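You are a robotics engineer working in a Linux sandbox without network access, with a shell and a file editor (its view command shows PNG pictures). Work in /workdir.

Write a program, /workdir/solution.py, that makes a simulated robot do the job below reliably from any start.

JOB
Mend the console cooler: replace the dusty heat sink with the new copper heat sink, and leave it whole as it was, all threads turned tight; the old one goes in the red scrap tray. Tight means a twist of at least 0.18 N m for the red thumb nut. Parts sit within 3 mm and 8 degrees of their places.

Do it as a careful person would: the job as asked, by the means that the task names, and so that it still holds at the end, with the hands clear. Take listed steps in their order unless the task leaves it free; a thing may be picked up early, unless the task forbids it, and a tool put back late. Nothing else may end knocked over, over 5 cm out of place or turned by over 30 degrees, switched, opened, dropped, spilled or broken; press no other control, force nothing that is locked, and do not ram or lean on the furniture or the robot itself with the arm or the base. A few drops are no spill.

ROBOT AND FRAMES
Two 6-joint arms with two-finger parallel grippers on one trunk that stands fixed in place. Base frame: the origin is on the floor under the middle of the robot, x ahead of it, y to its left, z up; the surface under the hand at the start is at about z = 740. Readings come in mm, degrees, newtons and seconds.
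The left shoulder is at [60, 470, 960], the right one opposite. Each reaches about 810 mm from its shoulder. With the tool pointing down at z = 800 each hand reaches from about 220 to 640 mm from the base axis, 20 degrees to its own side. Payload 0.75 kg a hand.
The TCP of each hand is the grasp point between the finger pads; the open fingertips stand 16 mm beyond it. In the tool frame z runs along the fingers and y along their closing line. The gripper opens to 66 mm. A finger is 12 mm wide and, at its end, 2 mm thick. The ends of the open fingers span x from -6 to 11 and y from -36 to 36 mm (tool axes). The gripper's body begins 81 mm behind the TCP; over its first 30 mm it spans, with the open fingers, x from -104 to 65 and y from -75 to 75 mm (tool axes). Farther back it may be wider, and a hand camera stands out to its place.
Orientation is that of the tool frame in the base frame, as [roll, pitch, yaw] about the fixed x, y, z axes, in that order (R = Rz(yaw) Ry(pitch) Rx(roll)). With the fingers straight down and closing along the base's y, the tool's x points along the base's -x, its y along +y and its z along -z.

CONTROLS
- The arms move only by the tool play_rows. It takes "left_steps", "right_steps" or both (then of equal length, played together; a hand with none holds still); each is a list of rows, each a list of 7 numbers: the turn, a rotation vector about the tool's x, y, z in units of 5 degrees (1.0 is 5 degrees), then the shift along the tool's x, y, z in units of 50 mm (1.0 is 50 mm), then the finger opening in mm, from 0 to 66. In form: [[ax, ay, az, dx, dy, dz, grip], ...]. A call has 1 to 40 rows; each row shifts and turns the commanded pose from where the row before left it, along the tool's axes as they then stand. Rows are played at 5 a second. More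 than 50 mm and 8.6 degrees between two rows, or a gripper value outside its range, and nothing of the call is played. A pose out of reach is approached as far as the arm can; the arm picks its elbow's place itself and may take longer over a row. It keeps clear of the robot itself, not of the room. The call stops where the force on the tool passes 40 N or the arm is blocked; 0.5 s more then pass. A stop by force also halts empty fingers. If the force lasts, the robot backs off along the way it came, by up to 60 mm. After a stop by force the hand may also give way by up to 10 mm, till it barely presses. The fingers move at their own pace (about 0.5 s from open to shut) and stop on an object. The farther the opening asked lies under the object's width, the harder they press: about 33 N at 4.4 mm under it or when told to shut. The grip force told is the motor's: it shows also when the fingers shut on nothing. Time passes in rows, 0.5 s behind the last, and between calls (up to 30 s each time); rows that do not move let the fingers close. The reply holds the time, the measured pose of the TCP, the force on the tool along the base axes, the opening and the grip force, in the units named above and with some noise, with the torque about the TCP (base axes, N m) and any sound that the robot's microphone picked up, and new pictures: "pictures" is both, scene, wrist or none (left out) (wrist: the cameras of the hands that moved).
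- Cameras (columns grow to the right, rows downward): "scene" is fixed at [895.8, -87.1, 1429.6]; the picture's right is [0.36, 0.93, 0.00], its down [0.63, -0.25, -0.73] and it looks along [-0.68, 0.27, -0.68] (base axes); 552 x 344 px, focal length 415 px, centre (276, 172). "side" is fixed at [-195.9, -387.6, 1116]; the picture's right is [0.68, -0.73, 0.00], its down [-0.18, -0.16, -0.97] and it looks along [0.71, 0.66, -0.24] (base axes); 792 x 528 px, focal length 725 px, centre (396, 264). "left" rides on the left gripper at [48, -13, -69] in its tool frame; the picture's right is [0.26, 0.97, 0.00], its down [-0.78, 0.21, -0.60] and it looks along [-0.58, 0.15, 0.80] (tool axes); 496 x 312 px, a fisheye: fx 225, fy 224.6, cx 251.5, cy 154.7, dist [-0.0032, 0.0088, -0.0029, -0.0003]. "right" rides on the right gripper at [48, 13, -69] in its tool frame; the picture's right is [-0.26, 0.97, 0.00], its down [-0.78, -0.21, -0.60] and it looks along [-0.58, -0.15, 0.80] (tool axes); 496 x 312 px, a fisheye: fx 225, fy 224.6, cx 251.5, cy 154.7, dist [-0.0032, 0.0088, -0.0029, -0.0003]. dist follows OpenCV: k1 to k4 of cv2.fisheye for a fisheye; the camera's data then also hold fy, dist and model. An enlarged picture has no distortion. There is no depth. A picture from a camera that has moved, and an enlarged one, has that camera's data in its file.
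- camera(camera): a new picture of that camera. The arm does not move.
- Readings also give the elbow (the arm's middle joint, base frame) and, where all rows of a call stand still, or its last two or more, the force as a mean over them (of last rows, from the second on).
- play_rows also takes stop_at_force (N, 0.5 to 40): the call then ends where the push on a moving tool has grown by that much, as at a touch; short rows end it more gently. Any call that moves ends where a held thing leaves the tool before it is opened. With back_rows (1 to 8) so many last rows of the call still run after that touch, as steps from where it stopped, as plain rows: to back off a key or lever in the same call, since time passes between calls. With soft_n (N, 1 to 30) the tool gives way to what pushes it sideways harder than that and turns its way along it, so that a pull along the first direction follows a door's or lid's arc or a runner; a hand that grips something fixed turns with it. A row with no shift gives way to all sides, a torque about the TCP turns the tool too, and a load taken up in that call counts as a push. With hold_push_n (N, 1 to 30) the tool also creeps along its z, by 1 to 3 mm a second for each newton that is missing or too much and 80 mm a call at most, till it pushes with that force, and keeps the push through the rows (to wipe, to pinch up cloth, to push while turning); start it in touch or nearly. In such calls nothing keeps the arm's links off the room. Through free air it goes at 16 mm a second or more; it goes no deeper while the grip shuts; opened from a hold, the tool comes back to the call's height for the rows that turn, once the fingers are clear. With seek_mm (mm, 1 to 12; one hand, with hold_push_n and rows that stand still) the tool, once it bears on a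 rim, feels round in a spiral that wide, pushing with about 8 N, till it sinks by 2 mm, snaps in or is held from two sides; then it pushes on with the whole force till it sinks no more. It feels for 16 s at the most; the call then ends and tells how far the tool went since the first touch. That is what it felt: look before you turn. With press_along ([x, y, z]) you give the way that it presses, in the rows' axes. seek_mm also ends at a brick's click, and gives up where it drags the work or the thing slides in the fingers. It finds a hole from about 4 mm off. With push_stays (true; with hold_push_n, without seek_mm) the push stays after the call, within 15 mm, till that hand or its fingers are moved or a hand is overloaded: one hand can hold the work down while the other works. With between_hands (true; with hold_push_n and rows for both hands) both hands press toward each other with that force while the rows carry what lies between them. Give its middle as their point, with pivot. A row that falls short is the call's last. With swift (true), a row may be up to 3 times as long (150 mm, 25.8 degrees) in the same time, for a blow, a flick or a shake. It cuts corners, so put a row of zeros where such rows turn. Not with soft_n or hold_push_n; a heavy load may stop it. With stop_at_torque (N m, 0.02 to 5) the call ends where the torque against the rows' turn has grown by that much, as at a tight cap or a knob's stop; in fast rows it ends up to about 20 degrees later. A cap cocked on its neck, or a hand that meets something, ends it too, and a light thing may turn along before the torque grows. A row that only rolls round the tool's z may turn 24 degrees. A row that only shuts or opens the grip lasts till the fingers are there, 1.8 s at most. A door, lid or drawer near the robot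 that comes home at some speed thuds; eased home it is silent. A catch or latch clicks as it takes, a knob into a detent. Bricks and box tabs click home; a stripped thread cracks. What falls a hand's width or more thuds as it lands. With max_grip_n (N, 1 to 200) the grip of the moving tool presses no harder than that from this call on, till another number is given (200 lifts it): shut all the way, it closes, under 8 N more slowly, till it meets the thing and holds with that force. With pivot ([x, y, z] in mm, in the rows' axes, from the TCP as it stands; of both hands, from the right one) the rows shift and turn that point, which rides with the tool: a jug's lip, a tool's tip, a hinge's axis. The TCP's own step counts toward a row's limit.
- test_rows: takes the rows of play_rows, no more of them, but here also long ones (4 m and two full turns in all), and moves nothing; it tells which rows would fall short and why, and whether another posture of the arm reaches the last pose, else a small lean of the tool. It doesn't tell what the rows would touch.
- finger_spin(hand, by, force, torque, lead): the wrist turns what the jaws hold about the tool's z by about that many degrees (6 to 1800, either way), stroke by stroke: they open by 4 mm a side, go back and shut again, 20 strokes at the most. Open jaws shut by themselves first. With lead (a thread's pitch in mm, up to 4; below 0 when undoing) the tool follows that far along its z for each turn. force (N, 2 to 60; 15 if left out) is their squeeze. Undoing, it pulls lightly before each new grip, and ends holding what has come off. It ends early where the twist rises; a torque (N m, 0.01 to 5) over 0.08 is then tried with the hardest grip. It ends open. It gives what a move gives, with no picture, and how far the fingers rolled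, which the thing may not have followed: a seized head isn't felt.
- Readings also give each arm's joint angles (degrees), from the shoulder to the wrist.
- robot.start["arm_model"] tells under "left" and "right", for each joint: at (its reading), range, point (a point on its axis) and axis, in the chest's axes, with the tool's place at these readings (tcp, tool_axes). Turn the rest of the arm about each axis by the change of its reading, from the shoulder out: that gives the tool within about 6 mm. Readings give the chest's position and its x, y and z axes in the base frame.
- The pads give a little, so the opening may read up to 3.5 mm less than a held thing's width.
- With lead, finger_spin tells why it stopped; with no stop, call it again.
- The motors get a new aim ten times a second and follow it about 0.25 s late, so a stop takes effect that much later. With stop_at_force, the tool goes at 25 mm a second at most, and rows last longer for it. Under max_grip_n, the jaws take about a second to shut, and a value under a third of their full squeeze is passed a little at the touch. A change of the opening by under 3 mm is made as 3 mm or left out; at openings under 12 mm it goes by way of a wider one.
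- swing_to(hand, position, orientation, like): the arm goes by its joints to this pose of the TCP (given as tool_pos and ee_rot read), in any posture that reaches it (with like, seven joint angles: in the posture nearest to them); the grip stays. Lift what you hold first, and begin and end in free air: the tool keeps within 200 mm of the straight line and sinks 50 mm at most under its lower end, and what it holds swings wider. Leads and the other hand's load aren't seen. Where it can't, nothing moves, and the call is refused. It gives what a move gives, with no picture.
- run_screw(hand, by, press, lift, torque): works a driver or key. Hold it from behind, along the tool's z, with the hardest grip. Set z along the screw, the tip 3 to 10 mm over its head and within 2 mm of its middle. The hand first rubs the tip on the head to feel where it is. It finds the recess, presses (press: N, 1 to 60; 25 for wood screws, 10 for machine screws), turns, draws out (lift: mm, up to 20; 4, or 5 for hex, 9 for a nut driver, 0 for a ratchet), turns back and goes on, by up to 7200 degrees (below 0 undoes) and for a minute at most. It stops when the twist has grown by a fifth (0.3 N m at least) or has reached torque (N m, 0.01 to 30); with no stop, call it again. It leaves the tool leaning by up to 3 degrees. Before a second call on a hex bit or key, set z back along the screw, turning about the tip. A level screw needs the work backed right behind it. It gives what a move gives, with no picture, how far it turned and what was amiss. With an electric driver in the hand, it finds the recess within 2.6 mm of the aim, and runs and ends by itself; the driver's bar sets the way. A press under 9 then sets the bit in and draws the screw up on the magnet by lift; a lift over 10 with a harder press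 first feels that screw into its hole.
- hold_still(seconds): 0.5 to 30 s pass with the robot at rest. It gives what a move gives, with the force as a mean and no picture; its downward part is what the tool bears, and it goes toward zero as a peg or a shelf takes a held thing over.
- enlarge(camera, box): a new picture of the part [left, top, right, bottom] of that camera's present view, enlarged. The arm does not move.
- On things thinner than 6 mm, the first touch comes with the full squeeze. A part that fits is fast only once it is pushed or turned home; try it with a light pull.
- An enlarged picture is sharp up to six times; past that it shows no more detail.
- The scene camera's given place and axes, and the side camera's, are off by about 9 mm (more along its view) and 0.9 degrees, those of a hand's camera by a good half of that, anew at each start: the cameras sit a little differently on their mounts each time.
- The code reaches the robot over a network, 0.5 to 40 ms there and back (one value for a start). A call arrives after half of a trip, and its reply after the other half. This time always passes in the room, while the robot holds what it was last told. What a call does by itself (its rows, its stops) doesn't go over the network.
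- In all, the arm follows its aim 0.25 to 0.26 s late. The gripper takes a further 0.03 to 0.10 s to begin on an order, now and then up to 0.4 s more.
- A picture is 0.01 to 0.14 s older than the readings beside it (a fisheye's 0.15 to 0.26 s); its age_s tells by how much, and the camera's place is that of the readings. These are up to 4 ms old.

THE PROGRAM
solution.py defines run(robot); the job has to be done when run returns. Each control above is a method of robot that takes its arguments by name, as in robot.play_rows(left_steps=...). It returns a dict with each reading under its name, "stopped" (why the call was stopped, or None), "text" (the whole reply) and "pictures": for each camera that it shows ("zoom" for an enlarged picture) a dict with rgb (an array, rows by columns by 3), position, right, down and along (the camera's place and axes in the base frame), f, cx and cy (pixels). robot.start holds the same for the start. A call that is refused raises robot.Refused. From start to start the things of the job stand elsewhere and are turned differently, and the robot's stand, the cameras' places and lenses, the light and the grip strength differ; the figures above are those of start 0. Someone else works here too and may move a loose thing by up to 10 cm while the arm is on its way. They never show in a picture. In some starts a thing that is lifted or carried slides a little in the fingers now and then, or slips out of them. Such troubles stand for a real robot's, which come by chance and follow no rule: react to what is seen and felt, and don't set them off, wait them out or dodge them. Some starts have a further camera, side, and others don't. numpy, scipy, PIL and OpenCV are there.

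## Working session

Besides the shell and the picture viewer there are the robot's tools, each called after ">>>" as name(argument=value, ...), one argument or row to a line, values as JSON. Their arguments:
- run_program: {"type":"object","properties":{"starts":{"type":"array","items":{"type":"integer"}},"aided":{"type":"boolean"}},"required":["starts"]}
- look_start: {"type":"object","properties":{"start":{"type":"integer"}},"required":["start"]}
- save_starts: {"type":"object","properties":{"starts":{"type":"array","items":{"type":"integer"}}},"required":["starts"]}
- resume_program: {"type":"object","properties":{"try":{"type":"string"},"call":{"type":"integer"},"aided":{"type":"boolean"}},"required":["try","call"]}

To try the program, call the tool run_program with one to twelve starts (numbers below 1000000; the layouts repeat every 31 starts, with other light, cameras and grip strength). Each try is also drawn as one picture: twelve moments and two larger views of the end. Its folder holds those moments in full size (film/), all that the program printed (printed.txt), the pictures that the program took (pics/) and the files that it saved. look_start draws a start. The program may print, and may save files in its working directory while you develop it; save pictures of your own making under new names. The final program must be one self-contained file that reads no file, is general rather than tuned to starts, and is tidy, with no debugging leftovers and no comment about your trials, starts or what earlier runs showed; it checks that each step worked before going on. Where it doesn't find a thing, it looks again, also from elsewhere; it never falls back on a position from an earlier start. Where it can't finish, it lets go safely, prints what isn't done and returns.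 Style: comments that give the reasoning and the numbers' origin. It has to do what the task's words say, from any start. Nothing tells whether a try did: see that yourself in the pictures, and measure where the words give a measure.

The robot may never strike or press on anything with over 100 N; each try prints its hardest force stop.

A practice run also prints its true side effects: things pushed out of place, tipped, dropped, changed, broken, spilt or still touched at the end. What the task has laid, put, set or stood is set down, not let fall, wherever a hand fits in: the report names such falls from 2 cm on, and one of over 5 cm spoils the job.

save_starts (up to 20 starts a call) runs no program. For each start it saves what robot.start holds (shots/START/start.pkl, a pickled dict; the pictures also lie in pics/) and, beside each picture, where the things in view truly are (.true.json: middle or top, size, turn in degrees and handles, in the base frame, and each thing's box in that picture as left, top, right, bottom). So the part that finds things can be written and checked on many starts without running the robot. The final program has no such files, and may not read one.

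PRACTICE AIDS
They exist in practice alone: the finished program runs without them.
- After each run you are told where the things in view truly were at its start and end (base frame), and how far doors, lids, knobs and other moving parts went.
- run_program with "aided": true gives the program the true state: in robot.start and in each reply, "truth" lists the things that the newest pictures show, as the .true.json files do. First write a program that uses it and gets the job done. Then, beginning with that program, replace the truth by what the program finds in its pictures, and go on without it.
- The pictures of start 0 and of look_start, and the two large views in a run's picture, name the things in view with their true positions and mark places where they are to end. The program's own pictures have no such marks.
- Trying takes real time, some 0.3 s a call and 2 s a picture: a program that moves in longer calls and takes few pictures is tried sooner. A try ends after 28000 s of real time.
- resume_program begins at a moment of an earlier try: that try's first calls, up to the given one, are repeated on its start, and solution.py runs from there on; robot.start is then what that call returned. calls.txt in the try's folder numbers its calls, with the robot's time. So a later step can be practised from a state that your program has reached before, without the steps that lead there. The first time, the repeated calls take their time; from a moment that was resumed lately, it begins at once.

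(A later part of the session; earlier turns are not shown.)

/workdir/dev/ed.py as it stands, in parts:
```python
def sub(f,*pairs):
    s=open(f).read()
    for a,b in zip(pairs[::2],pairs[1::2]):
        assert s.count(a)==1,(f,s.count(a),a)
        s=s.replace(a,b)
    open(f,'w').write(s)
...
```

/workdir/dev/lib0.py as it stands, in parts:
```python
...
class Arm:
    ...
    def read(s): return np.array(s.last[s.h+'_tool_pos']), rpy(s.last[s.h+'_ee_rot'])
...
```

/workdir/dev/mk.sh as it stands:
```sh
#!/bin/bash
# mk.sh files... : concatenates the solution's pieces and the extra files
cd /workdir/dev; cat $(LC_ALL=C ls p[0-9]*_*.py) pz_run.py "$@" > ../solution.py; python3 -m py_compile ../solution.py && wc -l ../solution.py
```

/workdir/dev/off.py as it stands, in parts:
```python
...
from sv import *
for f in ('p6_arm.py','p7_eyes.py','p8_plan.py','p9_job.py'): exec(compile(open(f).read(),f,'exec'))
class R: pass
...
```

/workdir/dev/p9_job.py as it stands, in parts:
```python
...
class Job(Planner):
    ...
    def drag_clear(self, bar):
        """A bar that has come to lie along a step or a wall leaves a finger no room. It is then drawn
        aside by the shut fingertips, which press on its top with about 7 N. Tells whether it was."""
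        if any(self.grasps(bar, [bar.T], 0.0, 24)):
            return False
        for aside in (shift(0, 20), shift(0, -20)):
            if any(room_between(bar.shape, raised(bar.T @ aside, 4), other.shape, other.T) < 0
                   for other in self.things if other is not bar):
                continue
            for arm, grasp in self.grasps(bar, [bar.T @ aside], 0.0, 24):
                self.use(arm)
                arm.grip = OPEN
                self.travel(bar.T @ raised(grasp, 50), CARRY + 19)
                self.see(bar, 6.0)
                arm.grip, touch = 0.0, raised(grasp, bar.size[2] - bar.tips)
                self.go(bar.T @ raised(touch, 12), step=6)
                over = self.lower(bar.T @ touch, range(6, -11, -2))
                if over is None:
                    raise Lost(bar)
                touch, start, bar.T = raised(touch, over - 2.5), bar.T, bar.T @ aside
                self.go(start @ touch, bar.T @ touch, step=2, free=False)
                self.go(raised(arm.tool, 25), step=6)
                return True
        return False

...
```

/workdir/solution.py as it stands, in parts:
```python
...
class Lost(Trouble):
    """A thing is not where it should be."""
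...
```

```bash
cd /workdir/dev; cat p6_arm.py; cat ed.py; cat x_edge.py; cat e9.py
```

```text
# ---------------------------------------------------------------------------
# One arm: moving it exactly in spite of friction and of wrong joint zeros
# ---------------------------------------------------------------------------

# Friction lets each joint trail its aim. Reading minus aim, in degrees, while the joint turns
# up (first row) and down (second row), as measured; each arm refines its own copy as it goes.
LAG = np.array([[-0.15, 0.3, 0.0, -0.15, -0.25, -0.25],
                [0.15, 1.8, 0.6, 0.15, 0.25, 0.25]])
OPEN = 66.0
# The joints' ranges. Wrist pitch is kept over 12 degrees: near 0 the two rolls line up and race.
LOWEST = np.array([-170, -100, 5, -150, 12, -169])
HIGHEST = np.array([170, 69.5, 170, 150, 123, 169])
STRAIGHTEST = 33.0          # the elbow's angle at full reach; the robot stops it at 31


def reach_of(elbow_zero):
    return norm(wrist_of('left', forward('left', (0, 0, STRAIGHTEST + elbow_zero, 0, 0, 0))))


class Trouble(Exception):
    """A step that did not work."""


class Lost(Trouble):
    """A thing is not where it should be."""

    def __init__(self, thing, how='is not where it was'):
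        super().__init__(f'the {thing.name} {how}')
        self.thing = thing


class Arm:
    def __init__(self, robot, side):
        self.robot, self.side = robot, side
        self.zeros = np.zeros(6)            # true joint angles minus read ones
        self.reach = reach_of(0.0)          # how far the wrist gets from the shoulder
        self.lag = LAG.copy()
        self.grip = OPEN
        self.calibrated = False
        self.take(robot.start)
        self.aim = self.slack()             # the commanded pose, from which the next row starts
        self.lens = View(robot.start['pictures'][side])
        self.mount = inv(self.read) @ self.lens.told

    def take(self, reply):
        self.reply = reply
        self.read = shift(*reply[self.side + '_tool_pos'])
        self.read[:3, :3] = Rotation.from_euler(
            'xyz', reply[self.side + '_ee_rot'], degrees=True).as_matrix()
        self.read_q = joints(self.side, self.read)
        self.opening = reply[self.side + '_opening']
        if reply.get('stopped'):            # the robot then takes its reading as the aim
            self.aim = self.read.copy()

    @property
    def tool(self):
        return forward(self.side, self.read_q + self.zeros)

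    @property
    def camera(self):
        return self.tool @ self.mount

    @property
    def push(self):
        """The upward force on the tool. Friction alone gives about 3 N while it sinks."""
        return self.reply[self.side + '_force'][2]

    @property
    def twist(self):
        """The torque against a rising roll, friction included.

        The last joint gives way by a degree for 0.14 N m. That and the torque reading are each
        off by about 0.04 N m, so their mean is taken.
        """
        return (0.14 * (joints(self.side, self.aim)[5] - self.read_q[5])
                - self.read[:3, 2] @ self.reply[self.side + '_wrist_torque']) / 2

    def hand(self, opening):
        return hand_shape(opening, tuple(self.mount[:3, 3].round()))

    def near(self, poses, spare=0.0):
        """Whether a pose, or each of many, is near enough to leave spare mm of reach."""
        return np.linalg.norm(wrist_of(self.side, poses), axis=-1) < self.reach - spare

    def stretch(self, T):
        """How far the pose lies within the last 30 mm of reach, where the arm moves coarsely."""
        return max(norm(wrist_of(self.side, T)) + 30 - self.reach, 0)

    def reaches(self, T, spare=0.0):
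        """Whether the pose can be taken, with spare mm of reach and degrees of roll left."""
        if not self.near(T, spare):
            return False
        q = joints(self.side, T) - self.zeros
        return (q > LOWEST).all() and (q < HIGHEST).all() and abs(q[5]) < HIGHEST[5] - spare

    def rolled(self, T, roll):
        """The pose turned about its z, so that the last joint reads roll."""
        return T @ rot_z(roll + self.zeros[5] - joints(self.side, T)[5])

    def within_reach(self, T):
        """The pose, drawn level towards the shoulder if it lies too far out."""
        x, y, z = wrist_of(self.side, T)
        excess = max(0.0, 1 - np.sqrt(self.reach ** 2 - z * z) / np.hypot(x, y))
        return shift(-excess * x, -excess * y) @ T

    def play(self, aims, **options):
        """Plays rows through the aims: poses, or numbers that set the grip. True if all ran."""
        rows = []
        for aim in aims:
            if np.isscalar(aim):
                self.grip = float(aim)
                rows.append([0.0] * 6 + [self.grip])
                continue
            start, whole = self.aim, six(inv(self.aim) @ aim)
            pure_roll = norm(whole[:5]) < 1e-6
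            count = int(max(norm(whole[:3]) / 49, norm(whole[3:]) / (23.9 if pure_roll else 8.5))) + 1
            for k in range(count):
                stage = between(start, aim, (k + 1) / count)
                step, self.aim = six(inv(self.aim) @ stage), stage
                rows.append([*(step[3:] / 5).tolist(), *(step[:3] / 50).tolist(), self.grip])
        for k in range(0, len(rows), 40):
            self.take(self.robot.play_rows(**{self.side + '_steps': rows[k:k + 40]}, **options))
            if self.reply['stopped']:
                return False
        return True

    def line(self, A, B, step=30.0):
        """The true joint angles along the straight line between two poses, step mm apart at most.
        The tool's roll goes by its joint, which cannot pass its stop."""
        q0, q1 = joints(self.side, A), joints(self.side, B)
        count = int(max(norm(B[:3, 3] - A[:3, 3]) / step, np.abs(q1 - q0).max() / min(7.0, step))) + 1
        for share in np.arange(1, count + 1) / count:
            stage = between(A @ rot_z(-q0[5]), B @ rot_z(-q1[5]), share)
            yield np.r_[joints(self.side, self.within_reach(stage))[:5], q0[5] + share * (q1[5] - q0[5])]

    def move(self, *poses, step=30.0, free=True, **options):
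        """Moves the true tool along straight lines through the poses, step mm a row.

        Each joint's aim leads by its lag, so that the tool itself keeps to the line. A move
        through free air tells what the lags are.
        """
        here, q = self.tool, self.read_q
        lag = q - joints(self.side, self.aim)
        aims, run = [], np.zeros(6)
        for T in map(self.within_reach, poses):
            for wanted in self.line(here, T, step):
                change = wanted - self.zeros - q
                q = q + change
                run = np.where(run * change > 0, run + change, change)
                lag = np.where(np.abs(run) < 0.03, lag, np.where(run > 0, *self.lag))
                aims.append(forward(self.side, q - lag))
            here = T
        done = self.play(aims, **options)
        miss = np.where(np.abs(run) < 0.03, 0, self.read_q - q)
        if done and np.abs(miss).max() > 3:     # more than any lag: the robot has cut the aim short
            self.settle()
            return False
        if done and free:       # sag shifts both lags of a joint, friction only the one in use
            self.lag += miss * np.where([run > 0, run < 0], 0.5, 0.3)
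            self.lag = np.clip(self.lag, LAG - 1, LAG + 1)
        return done

    def rolls(self, start, end, step=23.8):
        """Aims that turn the last joint alone from one reading to the other."""
        base = self.aim @ rot_z(-joints(self.side, self.aim)[5])
        return [base @ rot_z(angle)
                for angle in np.linspace(start, end, int(abs(end - start) / step) + 2)[1:]]

    def slack(self):
        """The aim that leaves each joint in the middle of its friction, pressing on nothing."""
        return forward(self.side, self.read_q - self.lag.mean(0))

    def settle(self):
        """Sets the commanded pose anew, without moving. No reading tells that pose, and rows only
        add to it, so the noted one drifts; but a swing states it outright."""
        T = self.slack()
        try:
            reply = self.robot.swing_to(
                hand=self.side, position=T[:3, 3].tolist(), like=self.reply[self.side + '_joint angles'],
                orientation=Rotation.from_matrix(T[:3, :3]).as_euler('xyz', degrees=True).tolist())
        except self.robot.Refused:
            return
        self.aim = T
        self.take(reply)

    def picture(self, box=None):
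        """A picture of the hand's camera, enlarged to the box. Its pose is the calibrated one."""
        # A picture is up to 0.26 s older than the readings, so the arm has to be at rest.
        self.take(self.robot.hold_still(seconds=0.5))
        if box is None:
            view = View(self.robot.camera(camera=self.side)['pictures'][self.side])
        else:
            view = View(self.robot.enlarge(camera=self.side, box=list(box))['pictures']['zoom'])
        view.pose = self.camera
        return view
def sub(f,*pairs):
    s=open(f).read()
    for a,b in zip(pairs[::2],pairs[1::2]):
        assert s.count(a)==1,(f,s.count(a),a)
        s=s.replace(a,b)
    open(f,'w').write(s)
def cut(f,a,b,new):
    s=open(f).read(); i=s.index(a); j=s.index(b,i) if b else len(s)
    open(f,'w').write(s[:i]+new+s[j:])

# ---- development only: the bar is let down beside the board's edge or the console ----
_st=Job.steps; RND=np.random.default_rng(1); _dr=Job.drag_clear
def bar_truth():
    t=TRUTH.get('now') or []; t=t['things'] if isinstance(t,dict) else t
    return [(np.round(x['centre']).tolist(),round(x['yaw']),round(x['tilt'])) for x in t if 'clamp' in x['name']]
DROPPED=[False]
def drop(W,kind):
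    if DROPPED[0]: DROPPED[0]=False; say('FOUND',bar_truth(),W.bar.on_side); return True
    b=W.bar
    arm,grasp,place,last=W.plan(b,None)
    if arm is not W.arm: W.use(arm); return False
    if not W.held: W.take(b,grasp)
    g=inv(W.in_hand); gap=RND.uniform(2,7)
    if kind==0: c=[(W.board.T@pose((x,128+gap,13),(0,0,t))) for x in range(-240,241,30) for t in (0,180)]+[W.board.T@pose((s*(318+gap),y,13),(0,0,t)) for s in (1,-1) for y in (-50,0,50) for t in (90,270)]
    else: c=[W.console.T@pose((s*(116+gap),y,22),(0,0,t)) for s in (1,-1) for y in (-20,0,20) for t in (90,270)]
    c=[c[i] for i in RND.permutation(len(c))]
    place=next((s for s in c if W.can_hold(arm,b,s,g,-1.5,20) and all(room_between(b.shape,raised(s,-8),o.shape,o.T)>25 for o in (W.tray,W.copper,*W.nuts))),None)
    if place is None: say('NO DROP'); W.lay(b,W.plan(b,None)[2]); return True
    W.carry(place,20); W.go(raised(place@g,1),step=3); W.held=None; b.T=place; arm.play([30,30]); W.go(raised(arm.tool,30),step=8)
    say('DROP kind %d gap %.0f'%(kind,gap)); DROPPED[0]=True; raise Lost(b)
def st_(W):
    s=_st(W)[:3]
    for k in range(5): s+=[('drop %d'%k,drop,W,k%2),('in %d'%k,W.fit_part,W.bar)]
    return s
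Job.steps=st_
def dr_(W,b):
    t=bar_truth(); r=_dr(W,b)
    if r: W.arm.picture((100,0,400,300)); say('DRAGGED',t,bar_truth(),b.T[:3,3].round())
    return r
Job.drag_clear=dr_
RESUME=None
#RESUME#
def state(W): return dict(things=[(t.T,t.seated,t.spot) for t in W.things],arms=[(a.zeros,a.mount,a.lag,a.aim,a.grip,a.calibrated) for a in W.arms],arm=W.arms.index(W.arm),bare=W.bare,leaflet=W.leaflet)
def restore(W,s):
    for t,v in zip(W.things,s['things']): t.T,t.seated,t.spot=v
    for a,v in zip(W.arms,s['arms']): a.zeros,a.mount,a.lag,a.aim,a.grip,a.calibrated=v; a.reach=reach_of(a.zeros[2])
    W.arm=W.arms[s['arm']]; W.bare=s['bare']; W.leaflet=s['leaflet']
def run(robot):
    import zlib,base64
    robot=Spy(robot); t0=time.process_time(); first=None; n0=0
    if RESUME:
        first,n0,s,pics=pickle.loads(zlib.decompress(base64.b64decode(RESUME)))
        robot.start=dict(robot.start,pictures={k:dict(p,rgb=np.zeros(p['rgb'],np.uint8)) for k,p in pics.items()})
    S={'pics':{k:dict(p,rgb=np.asarray(p['rgb']).shape) for k,p in robot.start['pictures'].items()}}
    W=Job(robot)
    if RESUME: restore(W,s)
    try:
        for name,*step in W.steps():
            if first and name!=first: continue
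            first=None
            if W.arm: S[name]=(n0+len(LOG),pickle.loads(pickle.dumps(state(W))))
            say('STEP',name); W.persist(*step)
        W.clear_away(); print('done')
    except Exception: print(name); print(traceback.format_exc()[-300:]); say(traceback.format_exc())
    finally: dump(W); pickle.dump(S,open('states.pkl','wb')); print('cpu',time.process_time()-t0)
```

```bash
cd /workdir/dev; python3 - <<'E'
exec(open('ed.py').read())
sub('p9_job.py',
"""                if over is None:
                    raise Lost(bar)
                touch, start""",
"""                if over is None or over > 4:        # they have met nothing, or something taller
                    raise Lost(bar)
                touch, start""")
E
./mk.sh; awk 'length>109' ../solution.py | wc -l; grep -n -i -E "start [0-9]|trial|debug|say\(|open\(|pickle|truth" ../solution.py; python3 -m pyflakes ../solution.py 2>&1 | head; cat pz_run.py p0_head.py
```

```text
2068 ../solution.py
0
python3.13: No module named pyflakes


def run(robot):
    job = Job(robot)
    steps = job.steps()
    for k, (_, *step) in enumerate(steps):
        try:
            job.persist(*step)
        except (Trouble, robot.Refused) as trouble:
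            print(f'Stopped, for {trouble}. Not done:', '; '.join(words for words, *_ in steps[k:]))
            return job.clear_away()
    job.clear_away()
    print('The cooler is mended.')
"""Mends the console cooler: the dusty heat sink goes to the scrap tray, the copper one in its place.

The cooler is a stack on two threaded studs: heat sink, air collar, fan, clamp bar and two thumb
nuts. It is taken down from the top, each part is laid on a bare spot, and it is built up again.

Seeing   Each thing has a model of its edges, which is fitted to enlarged pictures of the hand's
         camera. A held part and the console are measured in the same picture.
Moving   The joints' zeros and the camera's place on the hand are found from views of the console.
         Each joint's aim leads by its friction, and the last millimetres are felt.
Checking Every grip is checked by the opening, every fit by its depth and by a picture, and the nuts
         by their twist. A step that fails is tried again after a new look.
"""
import functools
import itertools

import numpy as np
import cv2
from numpy.linalg import inv
from scipy import ndimage
from scipy.optimize import least_squares
from scipy.spatial import ConvexHull
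from scipy.spatial.transform import Rotation
```

>>> run_program(
  starts=[500,501,502,503,504,505,506,507,508,509,510,511],
)

```text
start 500: the program ran to its end; ended at 1386 s after 1097 calls; force stops 0; side effects: none; picture: runs/061_start500/film.png
truly, at the start (base frame, mm): open games console middle [375.0, 58.0, 801.0], turned -79.0 degrees; copper heat sink middle [458.0, -110.0, 768.0], turned -177.0 degrees; blue air collar middle [380.0, 59.0, 813.0], turned -79.0 degrees; processor fan middle [380.0, 59.0, 822.0], turned -79.0 degrees; clamp bar middle [380.0, 59.0, 834.0], turned -79.0 degrees; red thumb nut middle [371.0, 106.0, 846.0], turned -79.0 degrees; red thumb nut middle [388.0, 12.0, 846.0], turned -79.0 degrees; dusty heat sink middle [380.0, 59.0, 787.0], turned -79.0 degrees; scrap tray top [438.0, 266.0, 756.0], turned -90.0 degrees; red scrap tray middle [438.0, 266.0, 766.0], turned -90.0 degrees; beige job board middle [382.0, 22.0, 746.0], turned -90.0 degrees; console cooler leaflet middle [643.0, 88.0, 873.0], turned -92.0 degrees
truly, at the end (base frame, mm): open games console middle [373.0, 58.0, 801.0], turned -80.0 degrees; copper heat sink middle [378.0, 60.0, 787.0], turned -80.0 degrees; blue air collar middle [379.0, 59.0, 813.0], turned -80.0 degrees; processor fan middle [379.0, 59.0, 822.0], turned -80.0 degrees; clamp bar middle [378.0, 59.0, 834.0], turned -80.0 degrees; red thumb nut middle [370.0, 106.0, 846.0], turned -56.0 degrees; red thumb nut middle [387.0, 12.0, 846.0], turned 150.0 degrees; dusty heat sink middle [439.0, 265.0, 772.0], turned -30.0 degrees; scrap tray top [438.0, 266.0, 756.0], turned -90.0 degrees; red scrap tray middle [438.0, 266.0, 766.0], turned -90.0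 degrees
The cooler is mended.

start 501: the program ran to its end; ended at 1196 s after 883 calls; force stops 0; side effects: none; picture: runs/061_start501/film.png
truly, at the start (base frame, mm): open games console middle [358.0, -128.0, 801.0], turned -133.0 degrees; copper heat sink middle [273.0, -431.0, 764.0], turned 38.0 degrees; blue air collar middle [362.0, -131.0, 813.0], turned -133.0 degrees; processor fan middle [362.0, -131.0, 822.0], turned -133.0 degrees; clamp bar middle [362.0, -131.0, 834.0], turned -133.0 degrees; red thumb nut middle [395.0, -96.0, 846.0], turned -133.0 degrees; red thumb nut middle [329.0, -166.0, 846.0], turned -133.0 degrees; dusty heat sink middle [362.0, -131.0, 787.0], turned -133.0 degrees; scrap tray top [529.0, -43.0, 756.0], turned -133.0 degrees; beige job board middle [321.0, -184.0, 746.0], turned -133.0 degrees; red scrap tray middle [529.0, -43.0, 766.0], turned -133.0 degrees; console cooler leaflet middle [554.0, -426.0, 873.0], turned -147.0 degrees
truly, at the end (base frame, mm): open games console middle [358.0, -130.0, 801.0], turned -134.0 degrees; copper heat sink middle [361.0, -133.0, 787.0], turned 46.0 degrees; blue air collar middle [362.0, -133.0, 813.0], turned -134.0 degrees; processor fan middle [362.0, -132.0, 822.0], turned -134.0 degrees; clamp bar middle [362.0, -133.0, 834.0], turned -134.0 degrees; red thumb nut middle [395.0, -98.0, 846.0], turned 5.0 degrees; red thumb nut middle [328.0, -168.0, 846.0], turned 88.0 degrees; dusty heat sink middle [532.0, -39.0, 772.0], turned 17.0 degrees; scrap tray top [529.0, -43.0, 756.0], turned -133.0 degrees; console cooler leaflet middle [554.0, -426.0, 873.0], turned -147.0 degrees; beige job board middle [321.0, -184.0, 746.0], turned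 -133.0 degrees
The cooler is mended.

start 502: the program ran to its end; ended at 1115 s after 879 calls; force stops 0; side effects: none; picture: runs/061_start502/film.png
truly, at the start (base frame, mm): open games console middle [354.0, -159.0, 801.0], turned -142.0 degrees; copper heat sink middle [266.0, -387.0, 768.0], turned -118.0 degrees; blue air collar middle [357.0, -163.0, 813.0], turned -142.0 degrees; processor fan middle [357.0, -163.0, 822.0], turned -142.0 degrees; clamp bar middle [357.0, -163.0, 834.0], turned -142.0 degrees; red thumb nut middle [395.0, -134.0, 846.0], turned -142.0 degrees; red thumb nut middle [319.0, -193.0, 846.0], turned -142.0 degrees; dusty heat sink middle [357.0, -163.0, 787.0], turned -142.0 degrees; scrap tray top [574.0, -12.0, 756.0], turned -136.0 degrees; beige job board middle [360.0, -144.0, 746.0], turned -136.0 degrees; red scrap tray middle [574.0, -12.0, 766.0], turned -136.0 degrees; console cooler leaflet middle [630.0, -347.0, 873.0], turned -124.0 degrees
truly, at the end (base frame, mm): open games console middle [353.0, -161.0, 801.0], turned -143.0 degrees; copper heat sink middle [356.0, -165.0, 787.0], turned -143.0 degrees; blue air collar middle [356.0, -165.0, 813.0], turned -143.0 degrees; processor fan middle [357.0, -165.0, 822.0], turned -143.0 degrees; clamp bar middle [356.0, -166.0, 834.0], turned -143.0 degrees; red thumb nut middle [394.0, -136.0, 846.0], turned 30.0 degrees; red thumb nut middle [318.0, -194.0, 846.0], turned 124.0 degrees; dusty heat sink middle [582.0, -12.0, 772.0], turned 60.0 degrees; scrap tray top [574.0, -12.0, 756.0], turned -136.0 degrees; beige job board middle [360.0, -144.0, 746.0], turned -136.0 degrees; console cooler leaflet middle [630.0, -347.0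, 873.0], turned -124.0 degrees
The cooler is mended.

start 503: the program ran to its end; ended at 1451 s after 1132 calls; force stops 0; side effects: none; picture: runs/061_start503/film.png
truly, at the start (base frame, mm): open games console middle [386.0, -127.0, 801.0], turned -125.0 degrees; copper heat sink middle [297.0, -288.0, 768.0], turned -96.0 degrees; blue air collar middle [390.0, -130.0, 813.0], turned -125.0 degrees; processor fan middle [390.0, -130.0, 822.0], turned -125.0 degrees; clamp bar middle [390.0, -130.0, 834.0], turned -125.0 degrees; red thumb nut middle [417.0, -91.0, 846.0], turned -125.0 degrees; red thumb nut middle [362.0, -169.0, 846.0], turned -125.0 degrees; dusty heat sink middle [390.0, -130.0, 787.0], turned -125.0 degrees; scrap tray top [558.0, -9.0, 756.0], turned -132.0 degrees; red scrap tray middle [558.0, -9.0, 766.0], turned -132.0 degrees; beige job board middle [352.0, -153.0, 746.0], turned -132.0 degrees; console cooler leaflet middle [597.0, -313.0, 873.0], turned -139.0 degrees
truly, at the end (base frame, mm): open games console middle [384.0, -130.0, 801.0], turned -126.0 degrees; copper heat sink middle [388.0, -132.0, 787.0], turned -126.0 degrees; blue air collar middle [388.0, -133.0, 813.0], turned -126.0 degrees; processor fan middle [388.0, -132.0, 822.0], turned -127.0 degrees; clamp bar middle [387.0, -133.0, 834.0], turned -126.0 degrees; red thumb nut middle [416.0, -94.0, 846.0], turned -47.0 degrees; red thumb nut middle [359.0, -171.0, 846.0], turned 24.0 degrees; dusty heat sink middle [560.0, -8.0, 772.0], turned -117.0 degrees; scrap tray top [558.0, -9.0, 756.0], turned -132.0 degrees; console cooler leaflet middle [597.0, -313.0, 873.0], turned -139.0 degrees; beige job board middle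 [352.0, -153.0, 746.0], turned -132.0 degrees
The cooler is mended.

start 504: the program ran to its end; ended at 1160 s after 909 calls; force stops 0; side effects: none; picture: runs/061_start504/film.png
truly, at the start (base frame, mm): open games console middle [370.0, -171.0, 801.0], turned -124.0 degrees; copper heat sink middle [293.0, -453.0, 768.0], turned -117.0 degrees; blue air collar middle [374.0, -174.0, 813.0], turned -124.0 degrees; processor fan middle [374.0, -174.0, 822.0], turned -124.0 degrees; clamp bar middle [374.0, -174.0, 834.0], turned -124.0 degrees; red thumb nut middle [401.0, -134.0, 846.0], turned -124.0 degrees; red thumb nut middle [348.0, -214.0, 846.0], turned -124.0 degrees; dusty heat sink middle [374.0, -174.0, 787.0], turned -124.0 degrees; scrap tray top [588.0, -36.0, 756.0], turned -132.0 degrees; beige job board middle [383.0, -181.0, 746.0], turned -132.0 degrees; red scrap tray middle [588.0, -36.0, 766.0], turned -132.0 degrees; console cooler leaflet middle [625.0, -352.0, 873.0], turned -123.0 degrees
truly, at the end (base frame, mm): open games console middle [368.0, -174.0, 801.0], turned -124.0 degrees; copper heat sink middle [372.0, -177.0, 787.0], turned -124.0 degrees; blue air collar middle [373.0, -177.0, 813.0], turned -125.0 degrees; processor fan middle [372.0, -177.0, 822.0], turned -125.0 degrees; clamp bar middle [372.0, -178.0, 834.0], turned -125.0 degrees; red thumb nut middle [399.0, -137.0, 846.0], turned 76.0 degrees; red thumb nut middle [345.0, -217.0, 846.0], turned 3.0 degrees; dusty heat sink middle [590.0, -35.0, 772.0], turned 62.0 degrees; scrap tray top [588.0, -36.0, 756.0], turned -132.0 degrees; beige job board middle [383.0, -181.0, 746.0], turned -132.0 degrees; console cooler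 leaflet middle [625.0, -352.0, 873.0], turned -123.0 degrees
The cooler is mended.

start 505: the program ran to its end; ended at 1320 s after 1036 calls; force stops 0; side effects: none; picture: runs/061_start505/film.png
truly, at the start (base frame, mm): open games console middle [376.0, 65.0, 801.0], turned -82.0 degrees; copper heat sink middle [484.0, -102.0, 768.0], turned -66.0 degrees; blue air collar middle [381.0, 66.0, 813.0], turned -82.0 degrees; processor fan middle [381.0, 66.0, 822.0], turned -82.0 degrees; clamp bar middle [381.0, 66.0, 834.0], turned -82.0 degrees; red thumb nut middle [374.0, 113.0, 846.0], turned -82.0 degrees; red thumb nut middle [388.0, 18.0, 846.0], turned -82.0 degrees; dusty heat sink middle [381.0, 66.0, 787.0], turned -82.0 degrees; scrap tray top [411.0, 257.0, 756.0], turned -85.0 degrees; red scrap tray middle [411.0, 257.0, 766.0], turned -85.0 degrees; beige job board middle [379.0, 8.0, 746.0], turned -85.0 degrees; console cooler leaflet middle [670.0, 2.0, 873.0], turned -85.0 degrees
truly, at the end (base frame, mm): open games console middle [372.0, 68.0, 801.0], turned -82.0 degrees; copper heat sink middle [377.0, 69.0, 787.0], turned -82.0 degrees; blue air collar middle [376.0, 69.0, 813.0], turned -82.0 degrees; processor fan middle [376.0, 69.0, 822.0], turned -82.0 degrees; clamp bar middle [377.0, 69.0, 834.0], turned -82.0 degrees; red thumb nut middle [370.0, 116.0, 846.0], turned 96.0 degrees; red thumb nut middle [384.0, 21.0, 846.0], turned -115.0 degrees; dusty heat sink middle [415.0, 257.0, 772.0], turned -24.0 degrees; scrap tray top [411.0, 257.0, 756.0], turned -85.0 degrees; red scrap tray middle [411.0, 257.0, 766.0], turned -85.0 degrees
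The cooler is mended.

start 506: the program ran to its end; ended at 1255 s after 973 calls; force stops 0; side effects: none; picture: runs/061_start506/film.png
truly, at the start (base frame, mm): open games console middle [381.0, -128.0, 801.0], turned -135.0 degrees; copper heat sink middle [295.0, -289.0, 768.0], turned 146.0 degrees; blue air collar middle [384.0, -132.0, 813.0], turned -135.0 degrees; processor fan middle [384.0, -132.0, 822.0], turned -135.0 degrees; clamp bar middle [384.0, -132.0, 834.0], turned -135.0 degrees; red thumb nut middle [418.0, -98.0, 846.0], turned -135.0 degrees; red thumb nut middle [350.0, -166.0, 846.0], turned -135.0 degrees; dusty heat sink middle [384.0, -132.0, 787.0], turned -135.0 degrees; scrap tray top [554.0, -32.0, 756.0], turned -139.0 degrees; console cooler leaflet middle [553.0, -348.0, 873.0], turned -141.0 degrees; beige job board middle [333.0, -150.0, 746.0], turned -139.0 degrees; red scrap tray middle [554.0, -32.0, 766.0], turned -139.0 degrees
truly, at the end (base frame, mm): open games console middle [379.0, -131.0, 801.0], turned -136.0 degrees; copper heat sink middle [383.0, -135.0, 787.0], turned -136.0 degrees; blue air collar middle [383.0, -134.0, 813.0], turned -136.0 degrees; processor fan middle [383.0, -135.0, 822.0], turned -135.0 degrees; clamp bar middle [383.0, -135.0, 834.0], turned -136.0 degrees; red thumb nut middle [417.0, -101.0, 846.0], turned 90.0 degrees; red thumb nut middle [348.0, -168.0, 846.0], turned 36.0 degrees; dusty heat sink middle [555.0, -31.0, 772.0], turned 70.0 degrees; scrap tray top [555.0, -32.0, 756.0], turned -139.0 degrees; console cooler leaflet middle [553.0, -348.0, 873.0], turned -141.0 degrees; beige job board middle [333.0, -150.0, 746.0], turned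 -139.0 degrees
Trying again: the second thumb nut is not where it was
The cooler is mended.

start 507: the program ran to its end; ended at 1417 s after 1052 calls; force stops 0; side effects: none; picture: runs/061_start507/film.png
truly, at the start (base frame, mm): open games console middle [372.0, 8.0, 801.0], turned -105.0 degrees; copper heat sink middle [493.0, -239.0, 766.0], turned 120.0 degrees; blue air collar middle [377.0, 6.0, 813.0], turned -105.0 degrees; processor fan middle [377.0, 6.0, 822.0], turned -105.0 degrees; clamp bar middle [377.0, 6.0, 834.0], turned -105.0 degrees; red thumb nut middle [389.0, 53.0, 846.0], turned -105.0 degrees; red thumb nut middle [365.0, -40.0, 846.0], turned -105.0 degrees; dusty heat sink middle [377.0, 6.0, 787.0], turned -105.0 degrees; scrap tray top [461.0, 256.0, 756.0], turned -95.0 degrees; red scrap tray middle [461.0, 256.0, 766.0], turned -95.0 degrees; beige job board middle [385.0, 17.0, 746.0], turned -95.0 degrees; console cooler leaflet middle [654.0, 31.0, 873.0], turned -90.0 degrees
truly, at the end (base frame, mm): open games console middle [365.0, 16.0, 801.0], turned -100.0 degrees; copper heat sink middle [370.0, 16.0, 787.0], turned -100.0 degrees; blue air collar middle [371.0, 15.0, 813.0], turned -100.0 degrees; processor fan middle [371.0, 15.0, 822.0], turned -100.0 degrees; clamp bar middle [371.0, 15.0, 834.0], turned -100.0 degrees; red thumb nut middle [379.0, 63.0, 846.0], turned 54.0 degrees; red thumb nut middle [362.0, -32.0, 846.0], turned 3.0 degrees; dusty heat sink middle [464.0, 254.0, 772.0], turned -35.0 degrees; scrap tray top [461.0, 256.0, 756.0], turned -95.0 degrees; red scrap tray middle [461.0, 256.0, 766.0], turned -95.0 degrees
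The cooler is mended.

start 508: the program ran to its end; ended at 1220 s after 951 calls; force stops 0; side effects: none; picture: runs/061_start508/film.png
truly, at the start (base frame, mm): open games console middle [341.0, 63.0, 801.0], turned -90.0 degrees; copper heat sink middle [446.0, -211.0, 768.0], turned -111.0 degrees; blue air collar middle [346.0, 63.0, 813.0], turned -90.0 degrees; processor fan middle [346.0, 63.0, 822.0], turned -90.0 degrees; clamp bar middle [346.0, 63.0, 834.0], turned -90.0 degrees; red thumb nut middle [346.0, 111.0, 846.0], turned -90.0 degrees; red thumb nut middle [347.0, 15.0, 846.0], turned -90.0 degrees; dusty heat sink middle [346.0, 63.0, 787.0], turned -90.0 degrees; scrap tray top [431.0, 273.0, 756.0], turned -95.0 degrees; beige job board middle [355.0, 34.0, 746.0], turned -95.0 degrees; red scrap tray middle [431.0, 273.0, 766.0], turned -95.0 degrees; console cooler leaflet middle [665.0, 102.0, 873.0], turned -92.0 degrees
truly, at the end (base frame, mm): open games console middle [339.0, 65.0, 801.0], turned -89.0 degrees; copper heat sink middle [344.0, 65.0, 787.0], turned 91.0 degrees; blue air collar middle [344.0, 64.0, 813.0], turned -89.0 degrees; processor fan middle [344.0, 64.0, 822.0], turned -89.0 degrees; clamp bar middle [344.0, 64.0, 834.0], turned -89.0 degrees; red thumb nut middle [343.0, 113.0, 846.0], turned 13.0 degrees; red thumb nut middle [344.0, 17.0, 846.0], turned 53.0 degrees; dusty heat sink middle [432.0, 272.0, 772.0], turned -35.0 degrees; scrap tray top [432.0, 273.0, 756.0], turned -95.0 degrees; red scrap tray middle [432.0, 273.0, 766.0], turned -95.0 degrees
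The cooler is mended.

start 509: the program ran to its end; ended at 1334 s after 1019 calls; force stops 0; side effects: none; picture: runs/061_start509/film.png
truly, at the start (base frame, mm): open games console middle [364.0, 104.0, 801.0], turned -94.0 degrees; copper heat sink middle [377.0, -57.0, 768.0], turned 144.0 degrees; blue air collar middle [369.0, 103.0, 813.0], turned -94.0 degrees; processor fan middle [369.0, 103.0, 822.0], turned -94.0 degrees; clamp bar middle [369.0, 103.0, 834.0], turned -94.0 degrees; red thumb nut middle [372.0, 151.0, 846.0], turned -94.0 degrees; red thumb nut middle [366.0, 55.0, 846.0], turned -94.0 degrees; dusty heat sink middle [369.0, 103.0, 787.0], turned -94.0 degrees; scrap tray top [429.0, 297.0, 756.0], turned -92.0 degrees; beige job board middle [368.0, 53.0, 746.0], turned -92.0 degrees; red scrap tray middle [429.0, 297.0, 766.0], turned -92.0 degrees; console cooler leaflet middle [676.0, 102.0, 873.0], turned -99.0 degrees
truly, at the end (base frame, mm): open games console middle [361.0, 106.0, 801.0], turned -92.0 degrees; copper heat sink middle [366.0, 106.0, 787.0], turned -92.0 degrees; blue air collar middle [366.0, 105.0, 813.0], turned -92.0 degrees; processor fan middle [366.0, 105.0, 822.0], turned -92.0 degrees; clamp bar middle [367.0, 105.0, 834.0], turned -92.0 degrees; red thumb nut middle [368.0, 154.0, 846.0], turned 34.0 degrees; red thumb nut middle [364.0, 58.0, 846.0], turned -28.0 degrees; dusty heat sink middle [430.0, 296.0, 772.0], turned -17.0 degrees; scrap tray top [429.0, 296.0, 756.0], turned -92.0 degrees; red scrap tray middle [429.0, 296.0, 766.0], turned -92.0 degrees
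Trying again: the dusty heat sink is not where it was
Trying again: the copper heat sink is not where it was
The cooler is mended.

start 510: the program ran to its end; ended at 1182 s after 904 calls; force stops 0; side effects: none; picture: runs/061_start510/film.png
truly, at the start (base frame, mm): open games console middle [360.0, 49.0, 801.0], turned -102.0 degrees; copper heat sink middle [444.0, -133.0, 768.0], turned -115.0 degrees; blue air collar middle [365.0, 48.0, 813.0], turned -102.0 degrees; processor fan middle [365.0, 48.0, 822.0], turned -102.0 degrees; clamp bar middle [365.0, 48.0, 834.0], turned -102.0 degrees; red thumb nut middle [375.0, 95.0, 846.0], turned -102.0 degrees; red thumb nut middle [355.0, 1.0, 846.0], turned -102.0 degrees; dusty heat sink middle [365.0, 48.0, 787.0], turned -102.0 degrees; scrap tray top [416.0, 264.0, 756.0], turned -88.0 degrees; red scrap tray middle [416.0, 264.0, 766.0], turned -88.0 degrees; beige job board middle [369.0, 17.0, 746.0], turned -88.0 degrees; console cooler leaflet middle [689.0, 21.0, 873.0], turned -96.0 degrees
truly, at the end (base frame, mm): open games console middle [358.0, 51.0, 801.0], turned -102.0 degrees; copper heat sink middle [363.0, 50.0, 787.0], turned 78.0 degrees; blue air collar middle [363.0, 50.0, 813.0], turned -102.0 degrees; processor fan middle [363.0, 50.0, 822.0], turned -102.0 degrees; clamp bar middle [363.0, 51.0, 834.0], turned -102.0 degrees; red thumb nut middle [373.0, 97.0, 846.0], turned -23.0 degrees; red thumb nut middle [353.0, 3.0, 846.0], turned -9.0 degrees; dusty heat sink middle [417.0, 264.0, 772.0], turned -28.0 degrees; scrap tray top [417.0, 263.0, 756.0], turned -88.0 degrees; red scrap tray middle [417.0, 263.0, 766.0], turned -88.0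 degrees
The cooler is mended.

start 511: the program ran to its end; ended at 1323 s after 1027 calls; force stops 0; side effects: none; picture: runs/061_start511/film.png
truly, at the start (base frame, mm): open games console middle [359.0, 80.0, 801.0], turned -88.0 degrees; copper heat sink middle [435.0, -125.0, 768.0], turned 176.0 degrees; blue air collar middle [364.0, 80.0, 813.0], turned -88.0 degrees; processor fan middle [364.0, 80.0, 822.0], turned -88.0 degrees; clamp bar middle [364.0, 80.0, 834.0], turned -88.0 degrees; red thumb nut middle [362.0, 128.0, 846.0], turned -88.0 degrees; red thumb nut middle [365.0, 32.0, 846.0], turned -88.0 degrees; dusty heat sink middle [364.0, 80.0, 787.0], turned -88.0 degrees; scrap tray top [440.0, 272.0, 756.0], turned -96.0 degrees; beige job board middle [361.0, 34.0, 746.0], turned -96.0 degrees; red scrap tray middle [440.0, 272.0, 766.0], turned -96.0 degrees; console cooler leaflet middle [634.0, 70.0, 873.0], turned -92.0 degrees
truly, at the end (base frame, mm): open games console middle [355.0, 84.0, 801.0], turned -87.0 degrees; copper heat sink middle [360.0, 84.0, 787.0], turned 93.0 degrees; blue air collar middle [360.0, 84.0, 813.0], turned -87.0 degrees; processor fan middle [361.0, 84.0, 822.0], turned -87.0 degrees; clamp bar middle [360.0, 83.0, 834.0], turned -87.0 degrees; red thumb nut middle [358.0, 132.0, 846.0], turned 90.0 degrees; red thumb nut middle [362.0, 36.0, 846.0], turned 28.0 degrees; dusty heat sink middle [442.0, 271.0, 772.0], turned -36.0 degrees; scrap tray top [440.0, 273.0, 756.0], turned -96.0 degrees; red scrap tray middle [440.0, 273.0, 766.0], turned -96.0 degrees
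Trying again: the air collar is not where it was
Trying again: the first thumb nut is not where it was
The cooler is mended.
```

View /workdir/runs/061_start507/film.png

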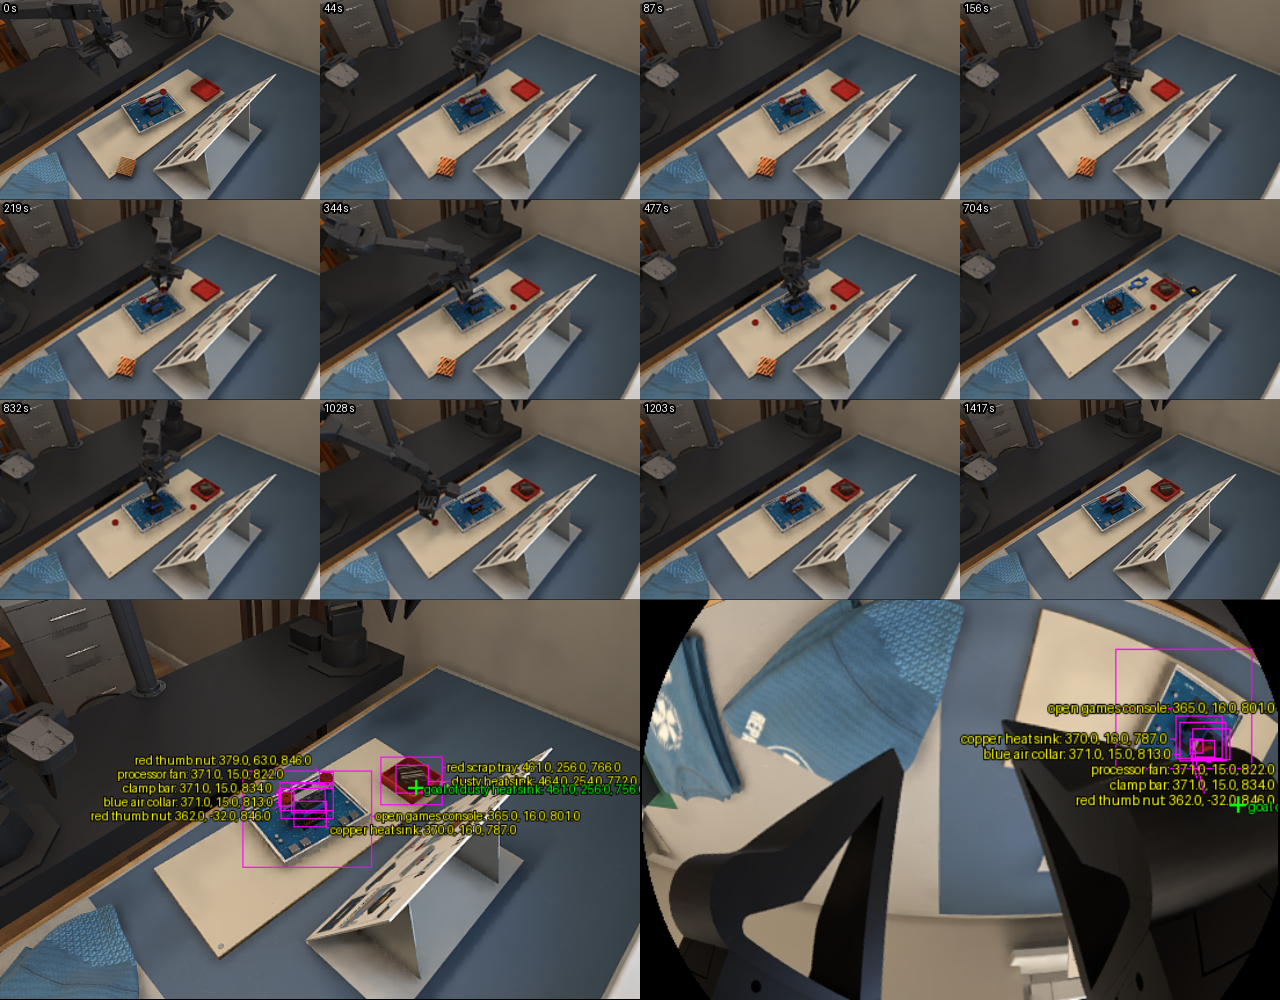

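```bash
cd /workdir/dev; cp ../solution.py good_061.py; mkdir -p bak5; cp p*_*.py bak5/; ls ../runs/061_start507 ../runs/061_start507/film; tail -5 ../runs/061_start507/calls.txt
```

```text
../runs/061_start507:
calls.txt
film
film.png
pics
printed.txt
solution.py

../runs/061_start507/film:
00_0s.png
01_44s.png
02_87s.png
03_156s.png
04_219s.png
05_344s.png
06_477s.png
07_704s.png
08_832s.png
09_1028s.png
10_1203s.png
11_1417s.png
1048 1409.0 s enlarge
1049 1410.2 s hold_still
1050 1410.2 s enlarge
1051 1412.4 s swing_to
1052 1416.5 s play_rows
```

```bash
cd /workdir/runs; python3 - <<'E'
import glob,numpy as np
from PIL import Image,ImageDraw
ims=[]
for s in range(500,512):
    f=sorted(glob.glob(f'061_start{s}/film/*.png'))
    a,b=[np.asarray(Image.open(x).convert('RGB')).astype(float) for x in (f[0],f[-1])]
    g=lambda x:x.mean(2)
    o=np.dstack([g(a),g(b),g(b)]).astype(np.uint8)
    im=Image.fromarray(o).resize((420,262)); ImageDraw.Draw(im).text((4,4),str(s),fill=(255,255,0)); ims.append(im)
M=Image.new('RGB',(420*3,262*4))
for k,im in enumerate(ims): M.paste(im,(420*(k%3),262*(k//3)))
M.save('/tmp/m.png')
E
```

```text
(no output)
```

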